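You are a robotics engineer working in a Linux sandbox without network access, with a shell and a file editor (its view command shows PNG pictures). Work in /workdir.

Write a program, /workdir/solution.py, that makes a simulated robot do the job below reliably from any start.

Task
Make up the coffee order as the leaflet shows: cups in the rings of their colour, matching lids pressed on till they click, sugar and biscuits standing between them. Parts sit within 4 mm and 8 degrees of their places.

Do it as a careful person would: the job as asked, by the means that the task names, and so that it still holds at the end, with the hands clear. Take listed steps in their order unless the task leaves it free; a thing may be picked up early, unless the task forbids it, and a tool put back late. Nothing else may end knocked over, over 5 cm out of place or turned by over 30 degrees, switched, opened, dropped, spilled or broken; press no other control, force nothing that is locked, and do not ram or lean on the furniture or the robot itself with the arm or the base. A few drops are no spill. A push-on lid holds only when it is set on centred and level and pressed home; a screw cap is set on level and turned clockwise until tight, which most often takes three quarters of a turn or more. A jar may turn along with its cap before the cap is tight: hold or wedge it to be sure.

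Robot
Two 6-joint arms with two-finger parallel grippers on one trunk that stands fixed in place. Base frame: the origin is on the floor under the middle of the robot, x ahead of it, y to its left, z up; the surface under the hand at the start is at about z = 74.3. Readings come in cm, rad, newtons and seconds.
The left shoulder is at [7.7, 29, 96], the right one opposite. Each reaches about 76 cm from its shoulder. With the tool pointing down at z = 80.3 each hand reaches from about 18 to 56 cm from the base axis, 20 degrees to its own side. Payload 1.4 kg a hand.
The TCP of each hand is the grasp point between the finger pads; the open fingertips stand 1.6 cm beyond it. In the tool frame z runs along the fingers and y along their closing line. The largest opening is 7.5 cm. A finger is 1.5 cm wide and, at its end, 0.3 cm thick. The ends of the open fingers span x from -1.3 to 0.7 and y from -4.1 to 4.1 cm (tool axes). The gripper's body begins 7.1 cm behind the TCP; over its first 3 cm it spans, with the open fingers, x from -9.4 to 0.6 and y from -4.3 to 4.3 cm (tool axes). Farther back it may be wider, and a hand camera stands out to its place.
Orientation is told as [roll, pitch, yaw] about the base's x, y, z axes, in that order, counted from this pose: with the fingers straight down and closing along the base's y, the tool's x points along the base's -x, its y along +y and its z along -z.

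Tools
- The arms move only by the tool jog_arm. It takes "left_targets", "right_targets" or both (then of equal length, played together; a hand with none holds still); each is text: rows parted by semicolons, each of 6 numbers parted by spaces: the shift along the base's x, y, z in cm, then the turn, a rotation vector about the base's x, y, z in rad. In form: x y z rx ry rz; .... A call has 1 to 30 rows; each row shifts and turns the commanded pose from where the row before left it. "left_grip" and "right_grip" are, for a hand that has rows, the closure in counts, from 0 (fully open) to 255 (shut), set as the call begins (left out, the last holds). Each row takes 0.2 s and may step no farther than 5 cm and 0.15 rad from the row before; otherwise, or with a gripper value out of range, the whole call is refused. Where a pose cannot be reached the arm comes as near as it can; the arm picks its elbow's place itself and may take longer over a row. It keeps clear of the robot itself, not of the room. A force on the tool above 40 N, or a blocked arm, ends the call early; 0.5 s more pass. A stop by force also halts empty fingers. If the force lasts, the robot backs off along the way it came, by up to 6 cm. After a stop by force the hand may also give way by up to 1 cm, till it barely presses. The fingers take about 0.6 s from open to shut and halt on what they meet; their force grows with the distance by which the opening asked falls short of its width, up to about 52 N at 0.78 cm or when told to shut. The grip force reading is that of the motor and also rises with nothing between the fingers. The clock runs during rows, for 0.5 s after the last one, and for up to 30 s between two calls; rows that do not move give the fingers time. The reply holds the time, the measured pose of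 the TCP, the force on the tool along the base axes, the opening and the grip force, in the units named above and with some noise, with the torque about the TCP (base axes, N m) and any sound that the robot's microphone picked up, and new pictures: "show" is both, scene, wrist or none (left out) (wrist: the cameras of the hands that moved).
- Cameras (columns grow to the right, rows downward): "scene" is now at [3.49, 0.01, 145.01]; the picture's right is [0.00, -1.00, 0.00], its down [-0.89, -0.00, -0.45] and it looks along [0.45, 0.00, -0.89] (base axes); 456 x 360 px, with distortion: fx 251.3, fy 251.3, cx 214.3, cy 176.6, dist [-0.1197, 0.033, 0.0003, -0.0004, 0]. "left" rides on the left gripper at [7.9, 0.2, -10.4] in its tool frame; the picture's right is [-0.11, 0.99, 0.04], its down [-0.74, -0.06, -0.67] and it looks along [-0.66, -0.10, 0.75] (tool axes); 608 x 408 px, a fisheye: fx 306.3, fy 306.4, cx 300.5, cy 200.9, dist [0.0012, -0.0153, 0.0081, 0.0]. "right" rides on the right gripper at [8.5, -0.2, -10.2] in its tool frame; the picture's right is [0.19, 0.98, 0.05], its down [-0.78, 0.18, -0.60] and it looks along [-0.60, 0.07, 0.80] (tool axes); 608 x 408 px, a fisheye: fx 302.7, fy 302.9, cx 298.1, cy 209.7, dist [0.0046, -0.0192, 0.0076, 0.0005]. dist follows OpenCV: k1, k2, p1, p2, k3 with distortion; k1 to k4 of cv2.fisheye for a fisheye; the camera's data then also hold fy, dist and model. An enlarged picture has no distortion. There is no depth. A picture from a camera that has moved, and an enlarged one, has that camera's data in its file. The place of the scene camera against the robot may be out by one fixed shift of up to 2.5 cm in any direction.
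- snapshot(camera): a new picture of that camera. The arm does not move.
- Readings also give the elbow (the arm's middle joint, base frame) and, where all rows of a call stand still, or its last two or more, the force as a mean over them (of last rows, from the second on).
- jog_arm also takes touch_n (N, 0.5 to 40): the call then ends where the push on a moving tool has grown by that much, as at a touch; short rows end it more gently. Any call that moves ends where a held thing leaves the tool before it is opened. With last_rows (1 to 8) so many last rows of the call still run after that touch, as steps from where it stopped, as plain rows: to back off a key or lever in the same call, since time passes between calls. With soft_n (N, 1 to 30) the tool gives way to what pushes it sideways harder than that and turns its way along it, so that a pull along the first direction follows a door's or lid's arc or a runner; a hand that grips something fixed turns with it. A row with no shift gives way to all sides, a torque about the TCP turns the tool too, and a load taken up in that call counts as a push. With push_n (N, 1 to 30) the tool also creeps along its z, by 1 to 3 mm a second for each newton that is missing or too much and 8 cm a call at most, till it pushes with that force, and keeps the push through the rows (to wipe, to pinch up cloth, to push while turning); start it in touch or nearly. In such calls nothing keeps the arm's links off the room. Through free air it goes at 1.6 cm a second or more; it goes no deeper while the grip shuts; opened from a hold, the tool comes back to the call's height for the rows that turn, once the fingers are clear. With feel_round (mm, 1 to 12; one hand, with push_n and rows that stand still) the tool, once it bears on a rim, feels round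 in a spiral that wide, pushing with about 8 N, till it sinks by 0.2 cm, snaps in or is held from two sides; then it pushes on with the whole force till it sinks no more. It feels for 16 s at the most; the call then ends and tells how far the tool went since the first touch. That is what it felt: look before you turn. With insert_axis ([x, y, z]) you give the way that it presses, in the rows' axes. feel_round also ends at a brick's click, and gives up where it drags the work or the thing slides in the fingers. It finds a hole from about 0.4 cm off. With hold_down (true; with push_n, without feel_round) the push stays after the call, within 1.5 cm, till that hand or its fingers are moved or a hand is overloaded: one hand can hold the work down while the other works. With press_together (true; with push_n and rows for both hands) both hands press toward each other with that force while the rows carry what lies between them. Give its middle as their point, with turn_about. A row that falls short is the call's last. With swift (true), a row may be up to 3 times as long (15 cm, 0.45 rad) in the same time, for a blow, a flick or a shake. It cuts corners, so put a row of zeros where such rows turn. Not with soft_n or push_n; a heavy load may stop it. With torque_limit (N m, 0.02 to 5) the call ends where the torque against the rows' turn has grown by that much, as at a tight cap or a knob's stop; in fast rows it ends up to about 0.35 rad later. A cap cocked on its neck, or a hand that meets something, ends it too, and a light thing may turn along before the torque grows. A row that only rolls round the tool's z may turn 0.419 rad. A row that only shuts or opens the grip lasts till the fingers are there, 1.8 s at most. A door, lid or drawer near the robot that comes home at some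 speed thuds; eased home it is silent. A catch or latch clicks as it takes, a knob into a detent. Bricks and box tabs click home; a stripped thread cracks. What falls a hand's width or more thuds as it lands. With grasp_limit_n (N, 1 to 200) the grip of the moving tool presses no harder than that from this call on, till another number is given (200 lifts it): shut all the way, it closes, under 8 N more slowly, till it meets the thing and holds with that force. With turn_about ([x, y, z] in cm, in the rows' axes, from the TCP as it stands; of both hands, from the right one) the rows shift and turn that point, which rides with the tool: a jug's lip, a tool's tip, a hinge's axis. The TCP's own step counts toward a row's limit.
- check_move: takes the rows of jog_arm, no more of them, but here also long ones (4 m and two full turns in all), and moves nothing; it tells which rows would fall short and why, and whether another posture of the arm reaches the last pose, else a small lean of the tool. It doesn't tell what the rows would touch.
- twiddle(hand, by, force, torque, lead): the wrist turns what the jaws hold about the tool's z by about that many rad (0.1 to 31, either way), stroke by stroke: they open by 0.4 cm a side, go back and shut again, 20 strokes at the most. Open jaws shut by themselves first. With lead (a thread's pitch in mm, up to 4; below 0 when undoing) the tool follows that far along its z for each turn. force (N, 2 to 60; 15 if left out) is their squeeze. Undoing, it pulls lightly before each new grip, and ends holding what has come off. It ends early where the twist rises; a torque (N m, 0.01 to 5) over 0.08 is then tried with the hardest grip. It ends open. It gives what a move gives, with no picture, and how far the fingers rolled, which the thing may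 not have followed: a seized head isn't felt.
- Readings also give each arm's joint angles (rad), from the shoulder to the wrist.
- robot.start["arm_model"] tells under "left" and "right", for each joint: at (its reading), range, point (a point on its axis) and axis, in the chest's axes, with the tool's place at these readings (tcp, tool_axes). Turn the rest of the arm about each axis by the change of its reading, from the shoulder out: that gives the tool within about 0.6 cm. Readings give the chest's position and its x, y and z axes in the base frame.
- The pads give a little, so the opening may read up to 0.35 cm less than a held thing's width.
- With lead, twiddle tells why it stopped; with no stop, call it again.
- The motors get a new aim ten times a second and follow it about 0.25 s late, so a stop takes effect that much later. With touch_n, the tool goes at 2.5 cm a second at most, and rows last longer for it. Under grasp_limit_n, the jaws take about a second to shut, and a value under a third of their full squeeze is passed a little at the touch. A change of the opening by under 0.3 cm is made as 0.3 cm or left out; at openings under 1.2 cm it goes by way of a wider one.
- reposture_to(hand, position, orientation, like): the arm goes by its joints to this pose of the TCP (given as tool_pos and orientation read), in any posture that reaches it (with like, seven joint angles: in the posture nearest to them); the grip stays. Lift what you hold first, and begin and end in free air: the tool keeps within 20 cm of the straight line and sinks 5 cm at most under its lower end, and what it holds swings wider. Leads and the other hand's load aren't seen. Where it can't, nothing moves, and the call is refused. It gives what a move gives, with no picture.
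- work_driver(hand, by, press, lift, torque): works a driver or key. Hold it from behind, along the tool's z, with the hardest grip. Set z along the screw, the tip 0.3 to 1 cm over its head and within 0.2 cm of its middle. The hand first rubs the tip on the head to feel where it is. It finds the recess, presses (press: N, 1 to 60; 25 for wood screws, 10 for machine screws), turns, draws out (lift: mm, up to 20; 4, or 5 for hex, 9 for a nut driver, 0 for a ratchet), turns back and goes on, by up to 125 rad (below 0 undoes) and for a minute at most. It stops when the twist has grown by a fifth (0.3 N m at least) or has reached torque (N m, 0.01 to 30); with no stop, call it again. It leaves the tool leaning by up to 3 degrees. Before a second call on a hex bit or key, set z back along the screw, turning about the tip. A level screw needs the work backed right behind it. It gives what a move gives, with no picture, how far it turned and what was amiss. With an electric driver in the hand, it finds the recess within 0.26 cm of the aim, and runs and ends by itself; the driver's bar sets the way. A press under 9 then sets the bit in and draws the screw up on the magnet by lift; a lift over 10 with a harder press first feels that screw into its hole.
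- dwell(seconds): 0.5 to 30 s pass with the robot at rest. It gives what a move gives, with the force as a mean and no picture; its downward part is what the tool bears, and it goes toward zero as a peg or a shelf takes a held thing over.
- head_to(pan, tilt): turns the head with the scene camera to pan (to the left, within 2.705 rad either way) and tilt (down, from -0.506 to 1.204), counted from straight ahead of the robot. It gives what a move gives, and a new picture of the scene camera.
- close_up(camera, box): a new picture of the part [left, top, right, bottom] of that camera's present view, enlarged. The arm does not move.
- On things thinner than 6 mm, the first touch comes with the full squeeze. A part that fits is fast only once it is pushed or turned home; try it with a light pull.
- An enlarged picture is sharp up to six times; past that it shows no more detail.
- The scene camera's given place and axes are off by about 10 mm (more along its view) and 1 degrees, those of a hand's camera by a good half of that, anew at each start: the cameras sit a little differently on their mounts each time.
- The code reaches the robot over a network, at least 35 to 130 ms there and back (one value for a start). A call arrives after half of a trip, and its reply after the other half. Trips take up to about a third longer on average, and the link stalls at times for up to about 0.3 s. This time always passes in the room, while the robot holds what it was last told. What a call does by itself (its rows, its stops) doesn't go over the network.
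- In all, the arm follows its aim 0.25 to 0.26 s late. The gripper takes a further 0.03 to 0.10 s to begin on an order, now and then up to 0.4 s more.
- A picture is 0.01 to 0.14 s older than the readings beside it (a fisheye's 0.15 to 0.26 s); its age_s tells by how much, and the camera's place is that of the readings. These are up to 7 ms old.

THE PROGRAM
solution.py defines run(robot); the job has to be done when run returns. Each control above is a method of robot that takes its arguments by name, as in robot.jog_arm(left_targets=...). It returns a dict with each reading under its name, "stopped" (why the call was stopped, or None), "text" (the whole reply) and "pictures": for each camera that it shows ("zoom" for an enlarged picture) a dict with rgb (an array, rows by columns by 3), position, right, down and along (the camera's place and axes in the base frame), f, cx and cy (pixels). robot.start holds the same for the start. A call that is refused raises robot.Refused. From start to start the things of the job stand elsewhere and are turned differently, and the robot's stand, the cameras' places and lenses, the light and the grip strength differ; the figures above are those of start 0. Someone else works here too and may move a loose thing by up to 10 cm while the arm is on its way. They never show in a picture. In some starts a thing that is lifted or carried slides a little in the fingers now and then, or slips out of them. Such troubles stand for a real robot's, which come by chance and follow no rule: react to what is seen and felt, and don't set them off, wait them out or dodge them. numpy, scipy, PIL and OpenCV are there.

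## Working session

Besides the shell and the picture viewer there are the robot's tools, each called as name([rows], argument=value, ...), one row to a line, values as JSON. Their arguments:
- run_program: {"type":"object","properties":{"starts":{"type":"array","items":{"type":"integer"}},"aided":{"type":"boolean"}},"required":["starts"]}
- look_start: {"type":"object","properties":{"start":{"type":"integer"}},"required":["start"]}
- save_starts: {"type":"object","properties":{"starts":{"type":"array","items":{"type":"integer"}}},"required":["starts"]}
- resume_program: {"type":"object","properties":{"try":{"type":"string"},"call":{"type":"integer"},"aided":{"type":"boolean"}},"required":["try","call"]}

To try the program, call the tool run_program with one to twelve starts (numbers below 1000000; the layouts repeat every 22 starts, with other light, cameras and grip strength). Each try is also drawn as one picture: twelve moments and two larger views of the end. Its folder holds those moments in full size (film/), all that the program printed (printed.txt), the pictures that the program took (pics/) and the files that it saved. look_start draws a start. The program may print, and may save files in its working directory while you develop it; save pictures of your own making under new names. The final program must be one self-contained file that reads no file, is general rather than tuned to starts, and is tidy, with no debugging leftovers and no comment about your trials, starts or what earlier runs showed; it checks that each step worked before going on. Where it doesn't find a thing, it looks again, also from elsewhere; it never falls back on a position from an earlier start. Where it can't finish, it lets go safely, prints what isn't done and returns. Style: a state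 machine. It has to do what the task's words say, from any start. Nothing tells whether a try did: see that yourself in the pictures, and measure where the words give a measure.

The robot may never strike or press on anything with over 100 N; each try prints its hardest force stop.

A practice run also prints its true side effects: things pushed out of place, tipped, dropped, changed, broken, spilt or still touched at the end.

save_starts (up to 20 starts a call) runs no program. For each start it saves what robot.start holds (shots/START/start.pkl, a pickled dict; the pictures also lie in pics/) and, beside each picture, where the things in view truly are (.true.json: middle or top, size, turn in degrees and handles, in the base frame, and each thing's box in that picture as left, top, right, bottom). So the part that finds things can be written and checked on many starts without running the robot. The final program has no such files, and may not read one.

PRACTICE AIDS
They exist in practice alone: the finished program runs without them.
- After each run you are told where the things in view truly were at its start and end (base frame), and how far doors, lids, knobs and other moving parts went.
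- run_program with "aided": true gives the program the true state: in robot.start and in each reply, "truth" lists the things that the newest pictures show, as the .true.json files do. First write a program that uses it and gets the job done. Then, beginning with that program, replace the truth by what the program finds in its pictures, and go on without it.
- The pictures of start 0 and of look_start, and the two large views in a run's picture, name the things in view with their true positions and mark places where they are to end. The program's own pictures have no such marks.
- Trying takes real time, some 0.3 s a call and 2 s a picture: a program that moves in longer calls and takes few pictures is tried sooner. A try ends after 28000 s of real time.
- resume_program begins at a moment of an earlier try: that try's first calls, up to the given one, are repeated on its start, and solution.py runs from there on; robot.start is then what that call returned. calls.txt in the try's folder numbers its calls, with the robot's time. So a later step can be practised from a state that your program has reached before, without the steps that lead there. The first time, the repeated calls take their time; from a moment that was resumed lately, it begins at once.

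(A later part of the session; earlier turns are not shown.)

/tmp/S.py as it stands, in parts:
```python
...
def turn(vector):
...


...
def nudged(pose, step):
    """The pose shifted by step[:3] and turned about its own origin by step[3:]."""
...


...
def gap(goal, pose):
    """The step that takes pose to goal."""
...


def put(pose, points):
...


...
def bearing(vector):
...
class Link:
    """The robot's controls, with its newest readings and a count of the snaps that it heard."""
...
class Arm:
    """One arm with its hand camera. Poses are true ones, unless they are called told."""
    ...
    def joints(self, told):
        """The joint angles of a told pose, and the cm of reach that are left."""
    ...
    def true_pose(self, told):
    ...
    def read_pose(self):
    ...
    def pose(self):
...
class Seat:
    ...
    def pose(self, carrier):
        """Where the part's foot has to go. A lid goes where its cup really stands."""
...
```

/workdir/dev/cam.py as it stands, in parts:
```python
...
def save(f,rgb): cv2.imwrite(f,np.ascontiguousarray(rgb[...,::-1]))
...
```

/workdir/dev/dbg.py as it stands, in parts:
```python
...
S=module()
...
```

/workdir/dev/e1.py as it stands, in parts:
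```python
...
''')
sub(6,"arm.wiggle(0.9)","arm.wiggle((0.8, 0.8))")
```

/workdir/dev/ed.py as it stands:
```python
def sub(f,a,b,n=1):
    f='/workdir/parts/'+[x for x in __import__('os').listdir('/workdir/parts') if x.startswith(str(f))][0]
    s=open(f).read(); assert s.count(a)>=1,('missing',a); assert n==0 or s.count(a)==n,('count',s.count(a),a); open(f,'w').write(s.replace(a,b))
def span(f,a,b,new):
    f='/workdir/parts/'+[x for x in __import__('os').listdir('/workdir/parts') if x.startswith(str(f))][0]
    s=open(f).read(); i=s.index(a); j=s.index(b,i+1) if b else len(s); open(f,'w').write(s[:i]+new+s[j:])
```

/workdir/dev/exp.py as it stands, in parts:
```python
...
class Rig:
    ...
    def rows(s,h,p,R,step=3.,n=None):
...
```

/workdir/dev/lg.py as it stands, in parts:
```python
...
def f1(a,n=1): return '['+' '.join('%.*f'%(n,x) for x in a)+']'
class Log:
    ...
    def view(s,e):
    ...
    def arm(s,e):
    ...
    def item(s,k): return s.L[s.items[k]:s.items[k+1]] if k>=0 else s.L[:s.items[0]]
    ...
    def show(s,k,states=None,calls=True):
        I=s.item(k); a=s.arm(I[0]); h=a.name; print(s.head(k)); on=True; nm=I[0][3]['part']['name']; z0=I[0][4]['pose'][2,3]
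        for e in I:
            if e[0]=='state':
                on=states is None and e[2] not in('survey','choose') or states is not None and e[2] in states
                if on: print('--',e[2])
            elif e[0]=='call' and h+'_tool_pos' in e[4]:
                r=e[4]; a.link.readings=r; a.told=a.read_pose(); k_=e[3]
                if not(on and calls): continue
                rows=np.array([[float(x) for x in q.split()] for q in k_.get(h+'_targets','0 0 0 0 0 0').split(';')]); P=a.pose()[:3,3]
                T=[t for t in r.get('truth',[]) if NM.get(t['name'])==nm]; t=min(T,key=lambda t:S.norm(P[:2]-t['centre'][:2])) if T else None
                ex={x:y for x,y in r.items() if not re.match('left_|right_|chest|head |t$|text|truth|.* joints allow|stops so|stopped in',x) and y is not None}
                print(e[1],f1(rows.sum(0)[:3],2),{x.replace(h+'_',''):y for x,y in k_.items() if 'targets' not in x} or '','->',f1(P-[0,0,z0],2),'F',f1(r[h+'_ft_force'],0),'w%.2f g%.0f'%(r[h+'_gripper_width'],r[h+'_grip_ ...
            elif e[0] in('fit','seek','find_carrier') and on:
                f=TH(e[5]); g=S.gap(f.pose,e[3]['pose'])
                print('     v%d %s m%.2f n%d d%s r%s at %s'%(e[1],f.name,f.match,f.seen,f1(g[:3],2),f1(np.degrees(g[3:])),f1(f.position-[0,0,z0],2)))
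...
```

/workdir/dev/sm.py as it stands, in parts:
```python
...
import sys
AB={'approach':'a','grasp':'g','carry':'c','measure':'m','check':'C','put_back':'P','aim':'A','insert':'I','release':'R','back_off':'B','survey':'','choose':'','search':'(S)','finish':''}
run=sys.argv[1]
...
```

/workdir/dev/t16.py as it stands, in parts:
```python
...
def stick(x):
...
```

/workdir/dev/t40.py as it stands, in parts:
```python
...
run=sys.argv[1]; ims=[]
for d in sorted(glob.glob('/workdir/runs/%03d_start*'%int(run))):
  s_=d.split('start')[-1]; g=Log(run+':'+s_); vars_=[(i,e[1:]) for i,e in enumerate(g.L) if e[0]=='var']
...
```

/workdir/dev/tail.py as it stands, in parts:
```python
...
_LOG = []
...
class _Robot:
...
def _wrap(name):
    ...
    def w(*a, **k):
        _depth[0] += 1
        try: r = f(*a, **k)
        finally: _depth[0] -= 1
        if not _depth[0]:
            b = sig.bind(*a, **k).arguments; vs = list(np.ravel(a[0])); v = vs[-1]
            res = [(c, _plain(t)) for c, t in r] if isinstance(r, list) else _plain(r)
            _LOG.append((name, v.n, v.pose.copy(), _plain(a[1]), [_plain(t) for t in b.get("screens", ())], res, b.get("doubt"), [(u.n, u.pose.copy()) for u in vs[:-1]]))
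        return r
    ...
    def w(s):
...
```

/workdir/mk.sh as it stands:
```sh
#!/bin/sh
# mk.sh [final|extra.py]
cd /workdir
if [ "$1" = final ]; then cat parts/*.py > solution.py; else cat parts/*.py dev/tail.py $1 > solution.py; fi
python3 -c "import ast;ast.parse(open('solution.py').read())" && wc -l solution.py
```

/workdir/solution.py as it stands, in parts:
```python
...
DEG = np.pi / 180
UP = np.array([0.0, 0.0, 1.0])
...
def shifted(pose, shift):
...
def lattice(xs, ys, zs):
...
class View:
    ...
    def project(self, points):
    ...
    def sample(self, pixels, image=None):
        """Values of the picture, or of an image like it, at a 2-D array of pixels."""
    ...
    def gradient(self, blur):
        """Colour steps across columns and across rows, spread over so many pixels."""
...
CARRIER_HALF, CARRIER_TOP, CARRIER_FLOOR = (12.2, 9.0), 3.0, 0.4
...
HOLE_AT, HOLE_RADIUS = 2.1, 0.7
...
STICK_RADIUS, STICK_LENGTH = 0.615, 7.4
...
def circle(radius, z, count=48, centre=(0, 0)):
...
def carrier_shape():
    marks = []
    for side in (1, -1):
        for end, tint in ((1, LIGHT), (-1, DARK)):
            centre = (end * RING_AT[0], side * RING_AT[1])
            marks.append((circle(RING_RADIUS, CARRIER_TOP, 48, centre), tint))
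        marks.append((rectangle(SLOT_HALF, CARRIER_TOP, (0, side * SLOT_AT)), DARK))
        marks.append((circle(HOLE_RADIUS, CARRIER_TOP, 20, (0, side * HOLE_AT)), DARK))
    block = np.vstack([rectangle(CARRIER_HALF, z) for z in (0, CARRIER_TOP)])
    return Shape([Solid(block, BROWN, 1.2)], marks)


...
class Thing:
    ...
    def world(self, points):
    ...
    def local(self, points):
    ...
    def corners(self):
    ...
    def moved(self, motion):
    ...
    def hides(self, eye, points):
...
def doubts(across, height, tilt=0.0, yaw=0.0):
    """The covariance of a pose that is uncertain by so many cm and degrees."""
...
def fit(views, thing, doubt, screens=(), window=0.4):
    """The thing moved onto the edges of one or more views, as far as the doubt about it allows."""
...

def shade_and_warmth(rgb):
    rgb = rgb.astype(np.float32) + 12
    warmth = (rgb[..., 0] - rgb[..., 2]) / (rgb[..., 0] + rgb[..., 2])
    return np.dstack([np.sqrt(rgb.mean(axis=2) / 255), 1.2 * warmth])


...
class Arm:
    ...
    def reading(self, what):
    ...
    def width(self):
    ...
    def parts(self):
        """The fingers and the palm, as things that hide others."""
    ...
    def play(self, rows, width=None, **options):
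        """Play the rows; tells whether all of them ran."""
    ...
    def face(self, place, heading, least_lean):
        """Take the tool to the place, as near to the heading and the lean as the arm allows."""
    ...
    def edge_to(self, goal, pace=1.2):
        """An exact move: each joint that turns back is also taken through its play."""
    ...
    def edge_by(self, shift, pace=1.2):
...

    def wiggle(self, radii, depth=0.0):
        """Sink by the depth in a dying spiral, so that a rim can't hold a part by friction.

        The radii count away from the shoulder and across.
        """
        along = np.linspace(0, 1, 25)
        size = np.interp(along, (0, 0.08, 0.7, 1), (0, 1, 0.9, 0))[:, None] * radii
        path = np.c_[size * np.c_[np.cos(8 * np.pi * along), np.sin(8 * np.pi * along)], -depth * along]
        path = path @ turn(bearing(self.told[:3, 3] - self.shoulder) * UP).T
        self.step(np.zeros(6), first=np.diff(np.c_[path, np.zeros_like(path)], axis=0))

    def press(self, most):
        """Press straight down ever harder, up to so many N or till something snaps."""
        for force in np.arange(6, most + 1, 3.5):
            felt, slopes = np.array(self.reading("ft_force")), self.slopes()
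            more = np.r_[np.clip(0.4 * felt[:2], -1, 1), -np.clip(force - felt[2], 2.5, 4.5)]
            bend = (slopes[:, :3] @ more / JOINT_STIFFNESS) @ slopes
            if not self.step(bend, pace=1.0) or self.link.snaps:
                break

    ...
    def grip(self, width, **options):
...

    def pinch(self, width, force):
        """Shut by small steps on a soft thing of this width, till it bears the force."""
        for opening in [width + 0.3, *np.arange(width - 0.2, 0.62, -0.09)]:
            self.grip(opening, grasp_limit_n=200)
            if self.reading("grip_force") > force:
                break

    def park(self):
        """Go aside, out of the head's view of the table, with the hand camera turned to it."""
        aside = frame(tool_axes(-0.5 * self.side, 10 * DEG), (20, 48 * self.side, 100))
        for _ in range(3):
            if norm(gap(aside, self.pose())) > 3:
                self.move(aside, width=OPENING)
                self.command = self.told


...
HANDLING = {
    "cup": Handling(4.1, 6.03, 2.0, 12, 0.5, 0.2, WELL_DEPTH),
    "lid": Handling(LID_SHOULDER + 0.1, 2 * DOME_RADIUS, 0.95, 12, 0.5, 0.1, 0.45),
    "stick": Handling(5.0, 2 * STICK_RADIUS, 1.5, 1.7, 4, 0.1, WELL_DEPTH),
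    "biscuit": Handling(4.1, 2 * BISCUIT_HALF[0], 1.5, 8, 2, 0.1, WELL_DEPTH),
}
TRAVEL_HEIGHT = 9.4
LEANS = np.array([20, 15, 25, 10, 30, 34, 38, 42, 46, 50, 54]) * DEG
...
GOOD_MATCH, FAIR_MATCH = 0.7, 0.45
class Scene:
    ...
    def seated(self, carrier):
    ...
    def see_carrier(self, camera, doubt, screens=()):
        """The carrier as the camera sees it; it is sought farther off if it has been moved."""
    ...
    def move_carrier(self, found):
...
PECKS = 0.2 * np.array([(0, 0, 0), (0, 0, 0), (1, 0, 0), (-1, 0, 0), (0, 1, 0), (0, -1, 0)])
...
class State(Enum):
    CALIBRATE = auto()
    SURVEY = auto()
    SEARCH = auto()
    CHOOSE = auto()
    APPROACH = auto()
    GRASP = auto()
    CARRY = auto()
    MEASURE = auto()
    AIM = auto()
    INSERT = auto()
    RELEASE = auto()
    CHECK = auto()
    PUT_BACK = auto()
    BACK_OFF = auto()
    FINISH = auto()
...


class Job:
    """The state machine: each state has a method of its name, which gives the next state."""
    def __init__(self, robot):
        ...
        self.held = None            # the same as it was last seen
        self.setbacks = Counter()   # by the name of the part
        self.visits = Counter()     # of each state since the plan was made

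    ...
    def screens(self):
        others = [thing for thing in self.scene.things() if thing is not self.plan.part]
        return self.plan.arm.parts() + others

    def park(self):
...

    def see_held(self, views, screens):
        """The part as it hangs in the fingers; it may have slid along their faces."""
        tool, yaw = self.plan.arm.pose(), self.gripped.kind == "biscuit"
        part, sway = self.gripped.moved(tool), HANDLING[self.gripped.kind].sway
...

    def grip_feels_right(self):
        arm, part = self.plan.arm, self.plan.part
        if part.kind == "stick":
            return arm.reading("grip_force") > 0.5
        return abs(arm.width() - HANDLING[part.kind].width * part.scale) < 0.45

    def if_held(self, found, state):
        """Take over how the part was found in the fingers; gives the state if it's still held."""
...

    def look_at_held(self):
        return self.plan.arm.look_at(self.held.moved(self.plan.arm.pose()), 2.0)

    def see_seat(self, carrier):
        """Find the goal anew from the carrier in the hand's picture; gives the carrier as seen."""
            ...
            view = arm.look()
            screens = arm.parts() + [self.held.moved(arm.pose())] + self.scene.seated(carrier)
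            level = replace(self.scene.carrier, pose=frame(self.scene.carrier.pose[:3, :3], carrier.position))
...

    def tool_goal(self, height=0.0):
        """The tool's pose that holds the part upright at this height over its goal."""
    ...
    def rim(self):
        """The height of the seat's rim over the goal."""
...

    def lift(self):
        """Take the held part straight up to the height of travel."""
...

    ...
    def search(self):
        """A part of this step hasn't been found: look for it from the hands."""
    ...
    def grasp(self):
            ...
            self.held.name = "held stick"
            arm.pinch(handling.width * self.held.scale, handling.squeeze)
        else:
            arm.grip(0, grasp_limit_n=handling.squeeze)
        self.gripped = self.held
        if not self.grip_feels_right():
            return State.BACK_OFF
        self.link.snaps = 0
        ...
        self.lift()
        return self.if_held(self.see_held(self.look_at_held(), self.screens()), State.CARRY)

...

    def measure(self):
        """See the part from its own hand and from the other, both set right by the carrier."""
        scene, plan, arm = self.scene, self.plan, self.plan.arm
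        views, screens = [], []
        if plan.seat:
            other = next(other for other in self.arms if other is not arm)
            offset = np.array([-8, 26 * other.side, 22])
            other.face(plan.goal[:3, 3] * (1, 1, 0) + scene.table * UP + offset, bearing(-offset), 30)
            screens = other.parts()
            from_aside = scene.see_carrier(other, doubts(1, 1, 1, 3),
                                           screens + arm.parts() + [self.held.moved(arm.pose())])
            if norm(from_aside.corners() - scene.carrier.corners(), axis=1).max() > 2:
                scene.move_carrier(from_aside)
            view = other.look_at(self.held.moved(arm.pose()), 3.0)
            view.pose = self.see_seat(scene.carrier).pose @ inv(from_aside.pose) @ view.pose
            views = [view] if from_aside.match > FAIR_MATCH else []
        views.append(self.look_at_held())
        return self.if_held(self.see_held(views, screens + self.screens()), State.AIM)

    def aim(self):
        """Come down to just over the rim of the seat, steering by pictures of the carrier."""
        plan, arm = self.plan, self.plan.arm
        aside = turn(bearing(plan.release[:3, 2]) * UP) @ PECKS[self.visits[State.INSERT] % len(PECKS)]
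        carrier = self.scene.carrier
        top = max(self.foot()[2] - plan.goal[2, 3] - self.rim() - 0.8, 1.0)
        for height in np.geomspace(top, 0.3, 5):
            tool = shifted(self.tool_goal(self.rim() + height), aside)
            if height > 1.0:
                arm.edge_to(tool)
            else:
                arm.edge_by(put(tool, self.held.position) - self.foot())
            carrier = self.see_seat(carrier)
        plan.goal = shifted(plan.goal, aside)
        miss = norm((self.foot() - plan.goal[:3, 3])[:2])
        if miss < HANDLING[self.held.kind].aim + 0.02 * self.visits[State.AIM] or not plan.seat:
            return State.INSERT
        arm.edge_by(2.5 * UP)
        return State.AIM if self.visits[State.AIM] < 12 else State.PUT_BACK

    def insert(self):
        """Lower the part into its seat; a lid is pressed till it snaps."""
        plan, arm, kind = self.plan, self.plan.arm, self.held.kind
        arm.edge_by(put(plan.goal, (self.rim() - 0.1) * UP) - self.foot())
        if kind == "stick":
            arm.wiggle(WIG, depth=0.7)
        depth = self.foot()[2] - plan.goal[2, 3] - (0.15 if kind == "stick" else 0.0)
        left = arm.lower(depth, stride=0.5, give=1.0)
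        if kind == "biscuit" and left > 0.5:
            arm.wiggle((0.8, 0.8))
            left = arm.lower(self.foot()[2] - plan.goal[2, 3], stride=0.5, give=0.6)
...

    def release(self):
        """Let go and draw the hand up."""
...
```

View /workdir/v/a.png

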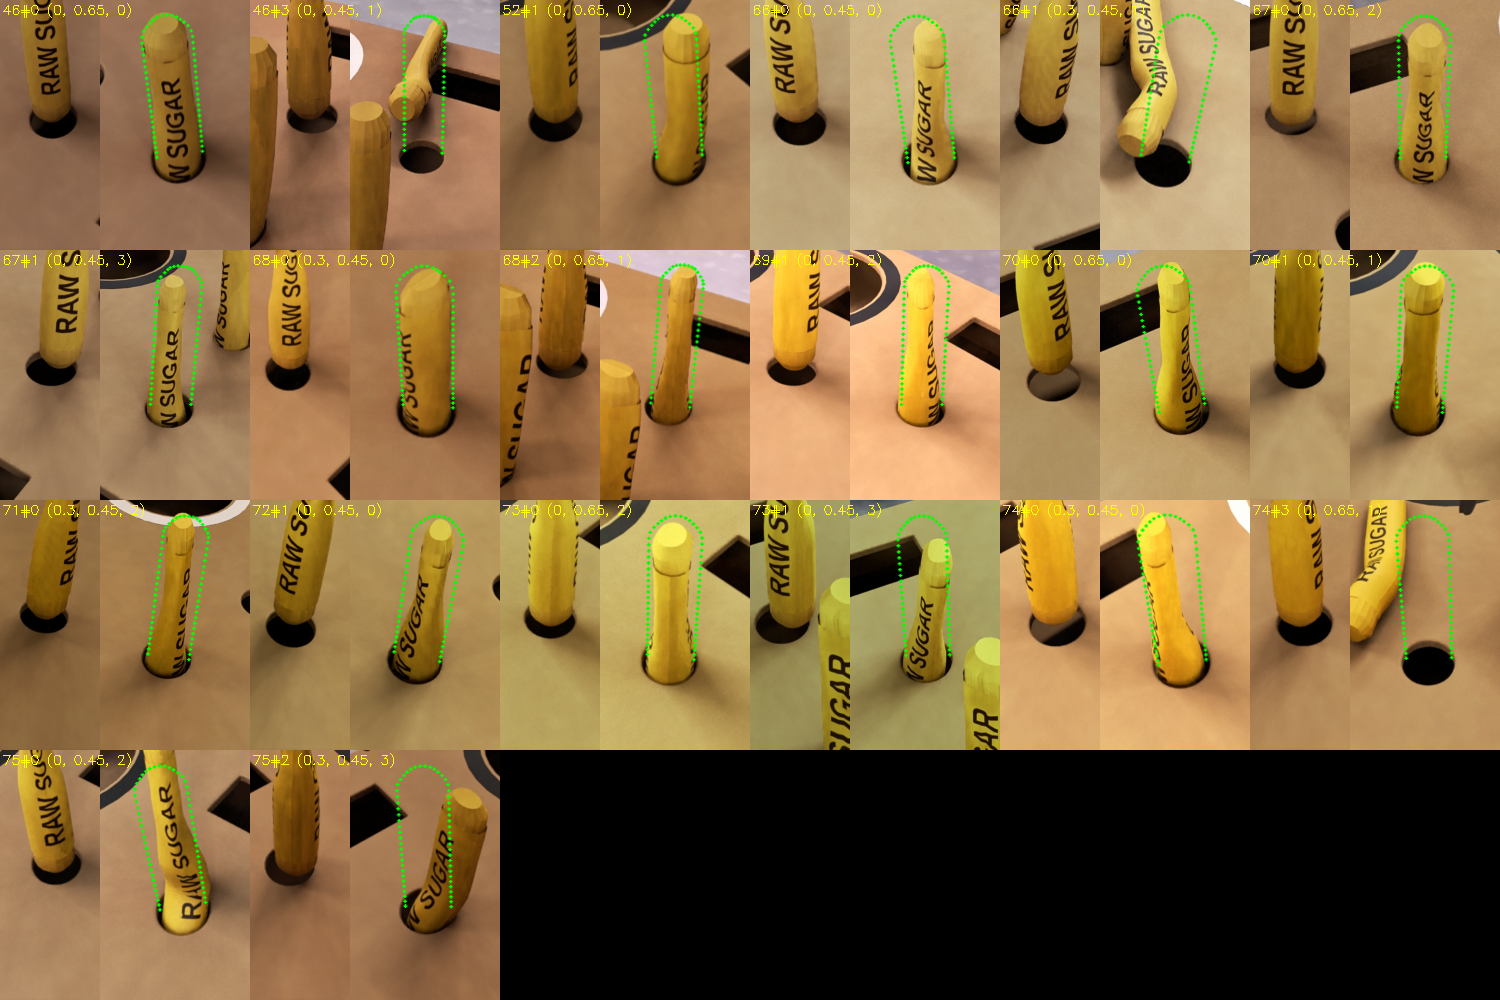

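```bash
cd /workdir/dev; export OMP_NUM_THREADS=1; cat > t41.py <<'E'
from lg import *
import sys
R=[]
for run in sys.argv[1:]:
 for d in sorted(glob.glob('/workdir/runs/%03d_start*'%int(run))):
  g=Log(run+':'+d.split('start')[-1])
  for k in range(len(g.items)-1):
    I=g.item(k); a=g.arm(I[0]); h=a.name; prev=None; cur=None
    for e in I:
        if e[0]=='state': st=e[2]; prev=None; n=0
        elif e[0]=='call' and h+'_targets' in e[3]:
            a.link.readings=e[4]; a.told=a.read_pose(); rows=np.array([[float(x) for x in q.split()] for q in e[3][h+'_targets'].split(';')]); cur=dict(P=a.pose(),want=rows[1:].sum(0),q=a.joints(a.told)[0],told=a.told)
        elif e[0]=='fit' and st=='aim':
            v=g.view(e); t2=v.told@S.inv(a.told_mount); P2=a.true_pose(t2); cur['P2']=P2; cur['q2']=a.joints(t2)[0]
            foot=S.put(P2,(1.5,0,6.3)); cur['foot']=foot; C=e[5]['pose']; cur['rel']=I[0][4]['pose'][:3,:3]@S.put(S.inv(C),foot); n+=1
            Q=S.turn([0,0,S.bearing(foot-a.shoulder)])
            if prev: R.append(np.r_[n,cur['want'][:3]@Q,(cur['foot']-prev['foot'])@Q,(cur['rel']-prev['rel'])@Q,(P2-cur['P'])[:3,3]@Q,cur['q2']-prev['q2'],a.joints(S.nudged(prev['t2'],cur['want']))[0]-prev['q2']])
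            cur['t2']=t2; prev=cur
R=np.array(R); np.save('/tmp/R.npy',R); np.set_printoptions(precision=3)
for n in (2,3,4,5):
    r=R[R[:,0]==n]; w,rd,cam,late=r[:,1:4],r[:,4:7],r[:,7:10],r[:,10:13]
    print(n,len(r),'want',w.mean(0),w.std(0),'read-want',(rd-w).mean(0),(rd-w).std(0),'cam-read',(cam-rd).mean(0),(cam-rd).std(0),'cam-want',(cam-w).std(0),'late',late.std(0))
r=R[R[:,0]>=4]
for j in range(6):
    x,y=r[:,19+j]*1000,r[:,13+j]*1000; p=np.polyfit(x,y,1); print(j,'want %.1f+-%.1f'%(x.mean(),x.std()),p,'res %.2f'%(y-np.polyval(p,x)).std())
for ax in (0,1):
    p=np.polyfit(r[:,1+ax],r[:,7+ax],1); print('cam gain',ax,p,(r[:,7+ax]-np.polyval(p,r[:,1+ax])).std(),'rd->cam',np.polyfit(r[:,4+ax],r[:,7+ax],1))
E
python3 t41.py 13 14
```

```text
2 70 want [-0.014  0.012 -2.659] [0.104 0.1   1.149] read-want [0.027 0.003 0.079] [0.114 0.11  0.14 ] cam-read [ 0.022 -0.002  0.026] [0.038 0.098 0.048] cam-want [0.122 0.087 0.147] late [0.023 0.025 0.025]
3 70 want [-0.059  0.005 -1.335] [0.106 0.088 0.577] read-want [-0.007  0.022 -0.022] [0.101 0.131 0.124] cam-read [ 0.001 -0.018 -0.006] [0.03  0.133 0.043] cam-want [0.095 0.086 0.122] late [0.026 0.021 0.024]
4 70 want [-0.006 -0.006 -0.568] [0.09  0.08  0.215] read-want [-0.017 -0.007 -0.015] [0.081 0.093 0.115] cam-read [ 0.004  0.01  -0.002] [0.02  0.102 0.021] cam-want [0.082 0.053 0.115] late [0.022 0.023 0.022]
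5 70 want [ 0.012 -0.003 -0.275] [0.082 0.051 0.14 ] read-want [ 0.003 -0.009 -0.001] [0.113 0.068 0.109] cam-read [-0.001  0.01   0.   ] [0.02  0.084 0.015] cam-want [0.115 0.05  0.109] late [0.026 0.022 0.023]
0 want -0.1+-1.5 [ 1.551 -0.081] res 1.49
1 want 6.2+-4.1 [ 1.112 -0.568] res 2.81
2 want 7.5+-8.8 [ 1.07  -0.437] res 5.27
3 want -13.8+-9.1 [1.033 0.485] res 4.47
4 want 0.0+-0.5 [0.742 0.041] res 1.27
5 want -0.1+-1.4 [ 1.04  -0.118] res 1.55
cam gain 0 [ 1.193 -0.007] 0.09894789562560141 rd->cam [0.991 0.001]
cam gain 1 [0.822 0.001] 0.05022932629910487 rd->cam [0.407 0.002]
```

```bash
cd /workdir/dev; export OMP_NUM_THREADS=1; cat > t42.py <<'E'
from lg import *
import sys
def track(r):
    g=Log(r); out=[]
    class F: pass
    R=F(); R.start=g.start; A={h:S.Arm(S.Link(R),h) for h in('left','right')}; st=None; kind=None
    for e in g.L:
        if e[0]=='state': st=e[2]; kind=e[3] and e[3]['part']['name']
        if e[0]=='call' and e[2]=='jog_arm':
            for h,a in A.items():
                if h+'_targets' in e[3]:
                    rows=np.array([[float(x) for x in q.split()] for q in e[3][h+'_targets'].split(';')]); c0=a.command; t0=a.told
                    for row in rows: a.command=S.nudged(a.command,row)
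                    a.link.readings=e[4]; a.told=a.read_pose()
                    if e[4]['stopped']: a.command=a.told
                    out.append(dict(n=e[1],st=st,kind=kind,h=h,rows=len(rows),dc=a.joints(a.command)[0]-a.joints(c0)[0],dq=a.joints(a.told)[0]-a.joints(t0)[0],lead=a.joints(a.command)[0]-a.joints(a.told)[0],cart=S.gap(a.command,a.told),q=np.array(e[4][h+'_joint angles']),F=np.array(e[4][h+'_ft_force']),t=e[4]['t']))
    return out
if __name__=='__main__':
  for o in track(sys.argv[1]):
    if o['st'] in('aim','insert'): print(o['n'],o['st'][0],o['rows'],'dc',f1(1e3*o['dc'][:4],0),'lead',f1(1e3*o['lead']),f1(o['cart'][:3],2),f1(o['F']))
E
python3 t42.py 13:47 | head -42
```

```text
63 a 5 dc [-4 44 -42 25] lead [-6.2 5.9 -9.1 10.1 7.4 -4.2] [-0.12 -0.16 -0.07] [-1.1 0.9 0.9]
65 a 7 dc [-4 50 66 -123] lead [-0.5 0.4 11.5 -9.6 0.7 -0.1] [-0.13 0.10 -0.30] [-1.9 3.5 0.3]
67 a 6 dc [9 23 40 -62] lead [3.2 1.7 6.9 -7.4 -4.3 7.6] [0.01 0.15 -0.23] [-0.9 -0.1 0.3]
69 a 4 dc [3 13 1 -14] lead [4.0 -2.9 6.5 -8.5 -6.6 8.6] [0.08 0.10 0.02] [-1.5 -0.2 0.0]
71 a 4 dc [2 6 -12 -1] lead [2.9 -0.3 2.4 -3.2 -3.1 2.4] [0.06 0.08 -0.03] [-1.9 0.4 -0.9]
73 a 7 dc [1 -53 -42 93] lead [2.8 -14.0 0.6 6.3 -1.7 2.6] [0.07 0.10 0.58] [0.5 -1.0 -0.7]
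74 a 5 dc [0 14 38 -50] lead [3.1 -2.0 8.7 -8.8 -4.4 2.4] [0.00 0.12 -0.10] [0.1 -0.3 0.8]
76 a 5 dc [-3 15 14 -31] lead [1.3 -0.6 9.3 -5.3 -4.3 2.6] [-0.14 0.13 -0.22] [-0.2 0.3 0.6]
78 a 4 dc [-5 7 17 -24] lead [-2.9 -1.0 8.9 -7.5 1.2 -2.5] [-0.19 -0.02 -0.16] [-0.1 -0.9 0.9]
80 a 4 dc [-1 7 -5 -6] lead [-2.5 -2.6 8.9 -13.1 2.6 -4.1] [-0.05 -0.08 -0.03] [-1.0 0.7 0.0]
82 a 4 dc [-1 4 7 -6] lead [-2.6 1.8 6.8 -5.1 2.8 -4.4] [-0.18 0.02 -0.25] [0.2 -0.1 -0.6]
85 i 4 dc [-1 8 8 -15] lead [-3.2 2.3 8.5 -5.2 3.1 -5.0] [-0.24 0.04 -0.33] [-0.8 0.5 0.3]
86 i 4 dc [-0 10 6 -16] lead [-3.8 1.7 11.9 -12.0 4.1 -4.5] [-0.23 0.01 -0.34] [-0.4 -0.1 0.1]
87 i 4 dc [-0 10 6 -16] lead [-3.2 1.7 11.1 -9.2 2.0 -3.4] [-0.26 0.04 -0.34] [0.0 0.3 0.4]
88 i 4 dc [-0 11 5 -16] lead [-3.3 0.7 12.6 -11.6 2.2 -3.3] [-0.25 0.03 -0.31] [0.2 0.0 0.4]
89 i 4 dc [-0 11 5 -16] lead [-3.2 1.5 10.8 -8.6 1.9 -3.3] [-0.26 0.04 -0.32] [0.0 -0.4 1.1]
90 i 4 dc [-0 6 3 -8] lead [-3.2 2.2 6.9 -7.5 4.2 -4.8] [-0.16 -0.00 -0.24] [0.0 -0.2 0.5]
122 a 5 dc [-14 51 -49 39] lead [-7.5 4.1 1.6 -4.3 -0.0 -5.6] [0.25 -0.29 -0.21] [-0.6 -0.1 1.9]
124 a 7 dc [-1 39 75 -121] lead [-4.8 5.1 10.5 -15.8 7.4 -5.0] [0.05 -0.13 -0.45] [-0.6 0.9 0.9]
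126 a 5 dc [0 25 26 -49] lead [-4.2 4.8 11.0 -12.7 3.7 -1.6] [-0.01 -0.22 -0.47] [-1.2 -0.3 0.1]
128 a 4 dc [-0 8 17 -25] lead [-4.8 5.5 10.7 -13.5 4.5 -3.0] [0.01 -0.22 -0.48] [-0.6 0.2 0.4]
130 a 4 dc [-0 6 5 -11] lead [-4.9 3.6 10.9 -11.7 4.1 -2.2] [-0.00 -0.25 -0.41] [0.3 0.2 0.9]
133 i 4 dc [-0 6 6 -12] lead [-5.9 2.5 13.2 -13.2 4.6 -3.1] [-0.00 -0.31 -0.42] [0.3 -0.1 0.2]
134 i 4 dc [1 10 6 -16] lead [-3.1 5.3 8.4 -13.1 3.4 -1.4] [0.01 -0.13 -0.40] [0.5 1.0 0.5]
135 i 4 dc [1 10 6 -16] lead [-4.7 4.5 9.6 -14.1 4.2 -3.0] [0.04 -0.19 -0.39] [-0.6 -0.5 0.1]
136 i 4 dc [1 10 6 -16] lead [-3.2 2.3 12.6 -14.7 3.4 -1.9] [-0.04 -0.19 -0.37] [-0.1 -0.4 0.4]
137 i 4 dc [1 10 5 -16] lead [-3.0 3.8 12.0 -13.9 4.0 -1.3] [-0.08 -0.19 -0.43] [0.3 0.0 0.1]
138 i 4 dc [0 5 2 -7] lead [-2.5 5.7 9.3 -12.6 2.8 -0.9] [-0.05 -0.16 -0.44] [-0.6 1.0 0.4]
171 a 5 dc [7 -15 34 -26] lead [-0.5 -9.8 18.8 -11.8 -4.9 1.0] [-0.11 -0.19 -0.07] [0.6 0.3 -0.2]
173 a 8 dc [3 62 70 -120] lead [-2.1 7.7 9.0 -8.1 -2.0 -6.4] [-0.05 -0.21 -0.59] [-0.3 0.4 0.8]
175 a 6 dc [-11 35 14 -49] lead [-7.1 7.6 4.9 -5.8 9.2 -12.0] [0.07 -0.25 -0.40] [-0.4 0.5 -0.4]
177 a 4 dc [5 14 3 -17] lead [-5.9 10.8 -1.9 -0.1 6.4 -8.9] [0.10 -0.20 -0.42] [2.0 -0.3 1.5]
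179 a 4 dc [2 8 1 -10] lead [-3.0 8.0 1.0 -1.7 4.6 -1.7] [-0.04 -0.13 -0.36] [0.7 -0.3 0.4]
182 i 4 dc [2 3 8 -13] lead [-1.3 7.4 1.1 0.0 1.1 -0.4] [-0.09 -0.12 -0.38] [-0.1 0.5 0.2]
183 i 4 dc [0 10 4 -14] lead [-1.1 13.5 3.6 -3.3 -1.6 -0.1] [-0.16 -0.21 -0.74] [0.0 0.0 0.6]
184 i 4 dc [0 10 4 -14] lead [-2.4 9.6 -1.4 -2.1 -1.8 0.4] [0.05 -0.14 -0.42] [-0.3 0.1 1.0]
185 i 4 dc [0 11 3 -14] lead [-1.8 11.0 -2.5 -3.2 -2.5 0.0] [0.07 -0.11 -0.45] [-0.7 -0.4 0.5]
186 i 4 dc [0 11 3 -14] lead [-0.9 7.6 1.2 -7.7 -4.2 1.2] [0.07 -0.08 -0.37] [0.2 -0.9 0.6]
187 i 4 dc [0 9 2 -11] lead [-1.1 11.9 -0.2 -4.2 -2.2 -1.0] [-0.02 -0.13 -0.55] [-0.2 0.3 -0.3]
188 i 4 dc [0 4 1 -5] lead [-0.7 10.1 2.7 -5.7 -2.4 -0.5] [-0.07 -0.14 -0.54] [0.5 0.2 1.4]
221 a 5 dc [-10 34 -35 28] lead [-1.1 1.2 3.5 2.2 2.6 0.6] [-0.13 0.09 -0.20] [-0.9 0.7 -1.1]
223 a 8 dc [-0 34 88 -125] lead [-0.3 4.5 10.2 -11.2 4.7 -2.1] [-0.04 0.10 -0.48] [-0.2 0.4 1.0]
```

```bash
cd /workdir/dev; export OMP_NUM_THREADS=1; cat > e2.py <<'E'
from ed import *
span(3,'    def wiggle(self','    def press(self','''    def wiggle(self, radius):
        """Take the command once round a level circle, so that a caught edge can slip in."""
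        loop = np.vstack([np.zeros(3), circle(radius, 0, 10), (radius, 0, 0), np.zeros((3, 3))])
        self.play(np.diff(np.c_[loop, np.zeros_like(loop)], axis=0))

''')
span(3,'    def pinch(self','    def park(self','')
sub(2,"circle(HOLE_RADIUS, CARRIER_TOP, 20,","circle(HOLE_RADIUS, CARRIER_TOP, 24,")
sub(2,'''def shade_and_warmth(rgb):''','''def print_of(view, stick, heights, screens):
    """The side of the stick that faces the camera, unrolled, as steps of brightness along it."""
    eye = view.pose[:3, 3]
    angles = bearing(stick.local(eye)) + np.arange(-60, 61, 4) * DEG
    z, angle, radius = lattice(heights, angles, (STICK_RADIUS,)).T
    points = stick.world(np.c_[radius * np.cos(angle), radius * np.sin(angle), z])
    red = view.sample(view.project(points)[None])[0, :, 0]
    red[np.any([screen.hides(eye, points) for screen in screens], axis=0)] = np.nan
    return np.nan_to_num(np.gradient(np.log(red + 20).reshape(len(heights), -1), axis=0))


def print_shift(before, after, spacing):
    """By how much the print has moved up the stick between two sets of unrolled pictures."""
    below, above = round(0.2 / spacing), round(0.8 / spacing)
    scores = sum(cv2.matchTemplate(new, old[below:-above, 3:-3], cv2.TM_CCORR).max(axis=1)
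                 for old, new in zip(before, after))
    return (scores.argmax() - below) * spacing


def shade_and_warmth(rgb):''')
sub(4,'1.5, 1.7, 4, 0.1,','1.5, 1, 4, 0.08,')
sub(4,"TRAVEL_HEIGHT = 9.4",'SLIM = ("stick", "biscuit")\nTRAVEL_HEIGHT = 9.4')
sub(6,'''            arm.pinch(handling.width * self.held.scale, handling.squeeze)
        else:
            arm.grip(0, grasp_limit_n=handling.squeeze)
        self.gripped = self.held
''','''        self.gripped = self.held
        arm.grip(0, grasp_limit_n=handling.squeeze)
''')
sub(6,'''        if part.kind == "stick":
            return arm.reading("grip_force") > 0.5
        return abs(arm.width() - HANDLING[part.kind].width * part.scale) < 0.45
''','''        width = HANDLING[part.kind].width * part.scale
        return (0.1 if part.kind == "stick" else width - 0.45) < arm.width() < width + 0.45
''')
span(6,'    def look_at_held(self','    def see_seat','''    def watcher(self):
        return next(arm for arm in self.arms if arm is not self.plan.arm)

    def look_at(self, part):
        """Enlarged pictures of the part from the hand at work and, if it watches, the other."""
        views = [self.plan.arm.look_at(part, 2.0)]
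        if self.watcher_offset is not None:
            views.append(self.watcher().look_at(part, 2.5))
            views[1].pose = self.watcher_offset @ views[1].pose
        return views

    def hanging(self):
        return self.held.moved(self.plan.arm.pose())

    def see_held_by_seat(self, carrier):
        """Measure the held part anew, in pictures that are set right by the seat next to it."""
        part, views = self.hanging(), self.look_at(self.hanging())
        screens = self.hands() + self.scene.seated(carrier)
        for view in views:
            seen = fit(view, carrier, doubts(0.2, 0), screens + [part])
            view.pose = shifted(view.pose, carrier.position - seen.position)
        found = fit(views, self.hanging(), doubts(0.15, 0.1, 1, 0), screens)
        if found.match > GOOD_MATCH:
            self.held = found.moved(inv(self.plan.arm.pose()))

''')
sub(6,'''        return self.plan.arm.parts() + others
''','''        return self.hands() + others

    def hands(self):
        return [part for arm in self.arms for part in arm.parts()]
''')
sub(6,'''    def park(self):
''','''    def park(self):
        self.watcher_offset = None
''')
sub(6,'''        self.setbacks = Counter() ''','''        self.watcher_offset = None  # from the frame of the watching hand to that of the other
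        self.setbacks = Counter() ''')
sub(6,'''    def see_held(self, views, screens):
        """The part as it hangs in the fingers; it may have slid along their faces."""
''','''    def see_held(self):
        """The part as it hangs in the fingers; it may have slid along their faces."""
        views, screens = self.look_at(self.hanging()), self.screens()
''')
sub(6,"self.see_held(self.look_at_held(), self.screens())","self.see_held()")
span(6,'    def measure(self','    def insert(self','''    def measure(self):
        """See how the part hangs over its goal; the other hand helps to see a slim one."""
        scene, plan, watcher = self.scene, self.plan, self.watcher()
        self.watcher_offset = None
        if plan.seat and self.held.kind in SLIM:
            offset = np.array([-8, 26 * watcher.side, 22])
            watcher.face((*plan.goal[:2, 3], scene.table) + offset, bearing(-offset), 30)
            seen = scene.see_carrier(watcher, doubts(1, 1, 1, 3), self.hands() + [self.hanging()])
            if norm(seen.corners() - scene.carrier.corners(), axis=1).max() > 2:
                scene.move_carrier(seen)
            if seen.match > FAIR_MATCH:
                self.watcher_offset = self.see_seat(scene.carrier).pose @ inv(seen.pose)
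        return self.if_held(self.see_held(), State.AIM)

    def aim(self):
        """Come down to just over the rim of the seat, steering by pictures of the carrier."""
        plan, arm, carrier = self.plan, self.plan.arm, self.scene.carrier
        peck = PECKS[self.visits[State.INSERT] % len(PECKS)]
        aside = turn(bearing(plan.release[:3, 2]) * UP) @ peck
        for height in AIM_HEIGHTS[AIM_HEIGHTS < max(self.over_rim() - 0.4, 2.2)]:
            tool = shifted(self.tool_goal(self.rim() + height), aside)
            if height > 2.0:
                arm.edge_to(tool)
            else:
                arm.edge_by(put(tool, self.held.position) - self.foot())
            carrier = self.see_seat(carrier)
            if height == AIM_HEIGHTS[-3] and self.watcher_offset is not None:
                self.see_held_by_seat(carrier)
        plan.goal = shifted(plan.goal, aside)
        miss = norm((self.foot() - plan.goal[:3, 3])[:2])
        if miss < HANDLING[self.held.kind].aim + 0.02 * self.visits[State.AIM] or not plan.seat:
            return State.THREAD if plan.seat and self.held.kind == "stick" else State.INSERT
        arm.edge_by(2.5 * UP)
        return State.AIM if self.visits[State.AIM] < 12 else State.PUT_BACK

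    def thread(self):
        """Ease a stick into its hole. A catch on the rim can't be felt, but its print stays back."""
        arm, spacing, prints = self.plan.arm, 0.03, []
        for depth in (None, 0.55, 0.9, 1.25):
            if depth:
                across = (self.plan.goal[:3, 3] - self.foot()) * (1, 1, 0) * (len(prints) == 1)
                arm.edge_by(across - (self.over_rim() + depth) * UP)
            prints.append([print_of(view, self.hanging(), np.arange(1.2, 3.8, spacing), self.screens())
                           for view in self.look_at(self.hanging())])
            if print_shift(prints[0], prints[-1], spacing) > 0.16 and self.visits[State.THREAD] < 8:
                self.lift()
                self.visits[State.AIM] = 0
                return State.MEASURE
        return State.INSERT

''')
sub(6,'''        arm.edge_by(put(plan.goal, (self.rim() - 0.1) * UP) - self.foot())
        if kind == "stick":
            arm.wiggle(WIG, depth=0.7)
''','''        if self.over_rim() > -0.1:
            arm.edge_by(put(plan.goal, (self.rim() - 0.2) * UP) - self.foot())
''')
sub(6,"arm.wiggle((0.8, 0.8))","arm.wiggle(0.9)")
sub(6,'''    def lift(self):''','''    def over_rim(self):
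        return self.foot()[2] - self.plan.goal[2, 3] - self.rim()

    def lift(self):''')
sub(6,"    INSERT = auto()","    THREAD = auto()\n    INSERT = auto()")
sub(6,"[self.held.moved(arm.pose())] + self.scene.seated","[self.hanging()] + self.scene.seated")
E
python3 e2.py; cat > x3.py <<'E'

import re
_K = int(re.search(r"start(\d+)", os.getcwd()).group(1))
_ch = Job.choose; _PRE = [0]
def _choose(self):
    self.setbacks.update({n: 99 for n in ("black cup", "white cup", "biscuit")})
    if self.setbacks["sugar stick"] > 2: self.setbacks["sugar stick"] = 99
    n = _K + 2 * sum(s.kind == "stick" and bool(s.part) for s in self.scene.seats)
    f, _PRE[0] = [(1, 0), (1, 1), (1.5, 0), (1.5, 1)][n % 4]
    HANDLING["stick"] = replace(HANDLING["stick"], squeeze=f)
    PECKS[0] = .17 * np.array([(1, 0, 0), (0, 1, 0), (-1, 0, 0), (0, -1, 0), (0, 0, 0)][n % 5])
    _LOG.append(("var", f, _PRE[0], n % 5))
    return _ch(self)
Job.choose = _choose
_g = Arm.grip
def _grip(self, width, **k):
    if width == 0 and _PRE[0]: _g(self, 1.7, **k)
    _g(self, width, **k)
Arm.grip = _grip
_ps = print_shift
def print_shift(a, b, s):
    r = _ps(a, b, s); _LOG.append(("print", b, r)); return r
E
sed -i 's/v = vs\[-1\]/v = vs[0]/; s/for u in vs\[:-1\]/for u in vs[1:]/' tail.py; sed -i "s/'aim':'A',/'aim':'A','thread':'T',/" lg.py sm.py
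cd ..; ./mk.sh dev/x3.py; python3 -m pyflakes solution.py 2>/dev/null | head
```

```text
1683 solution.py
```

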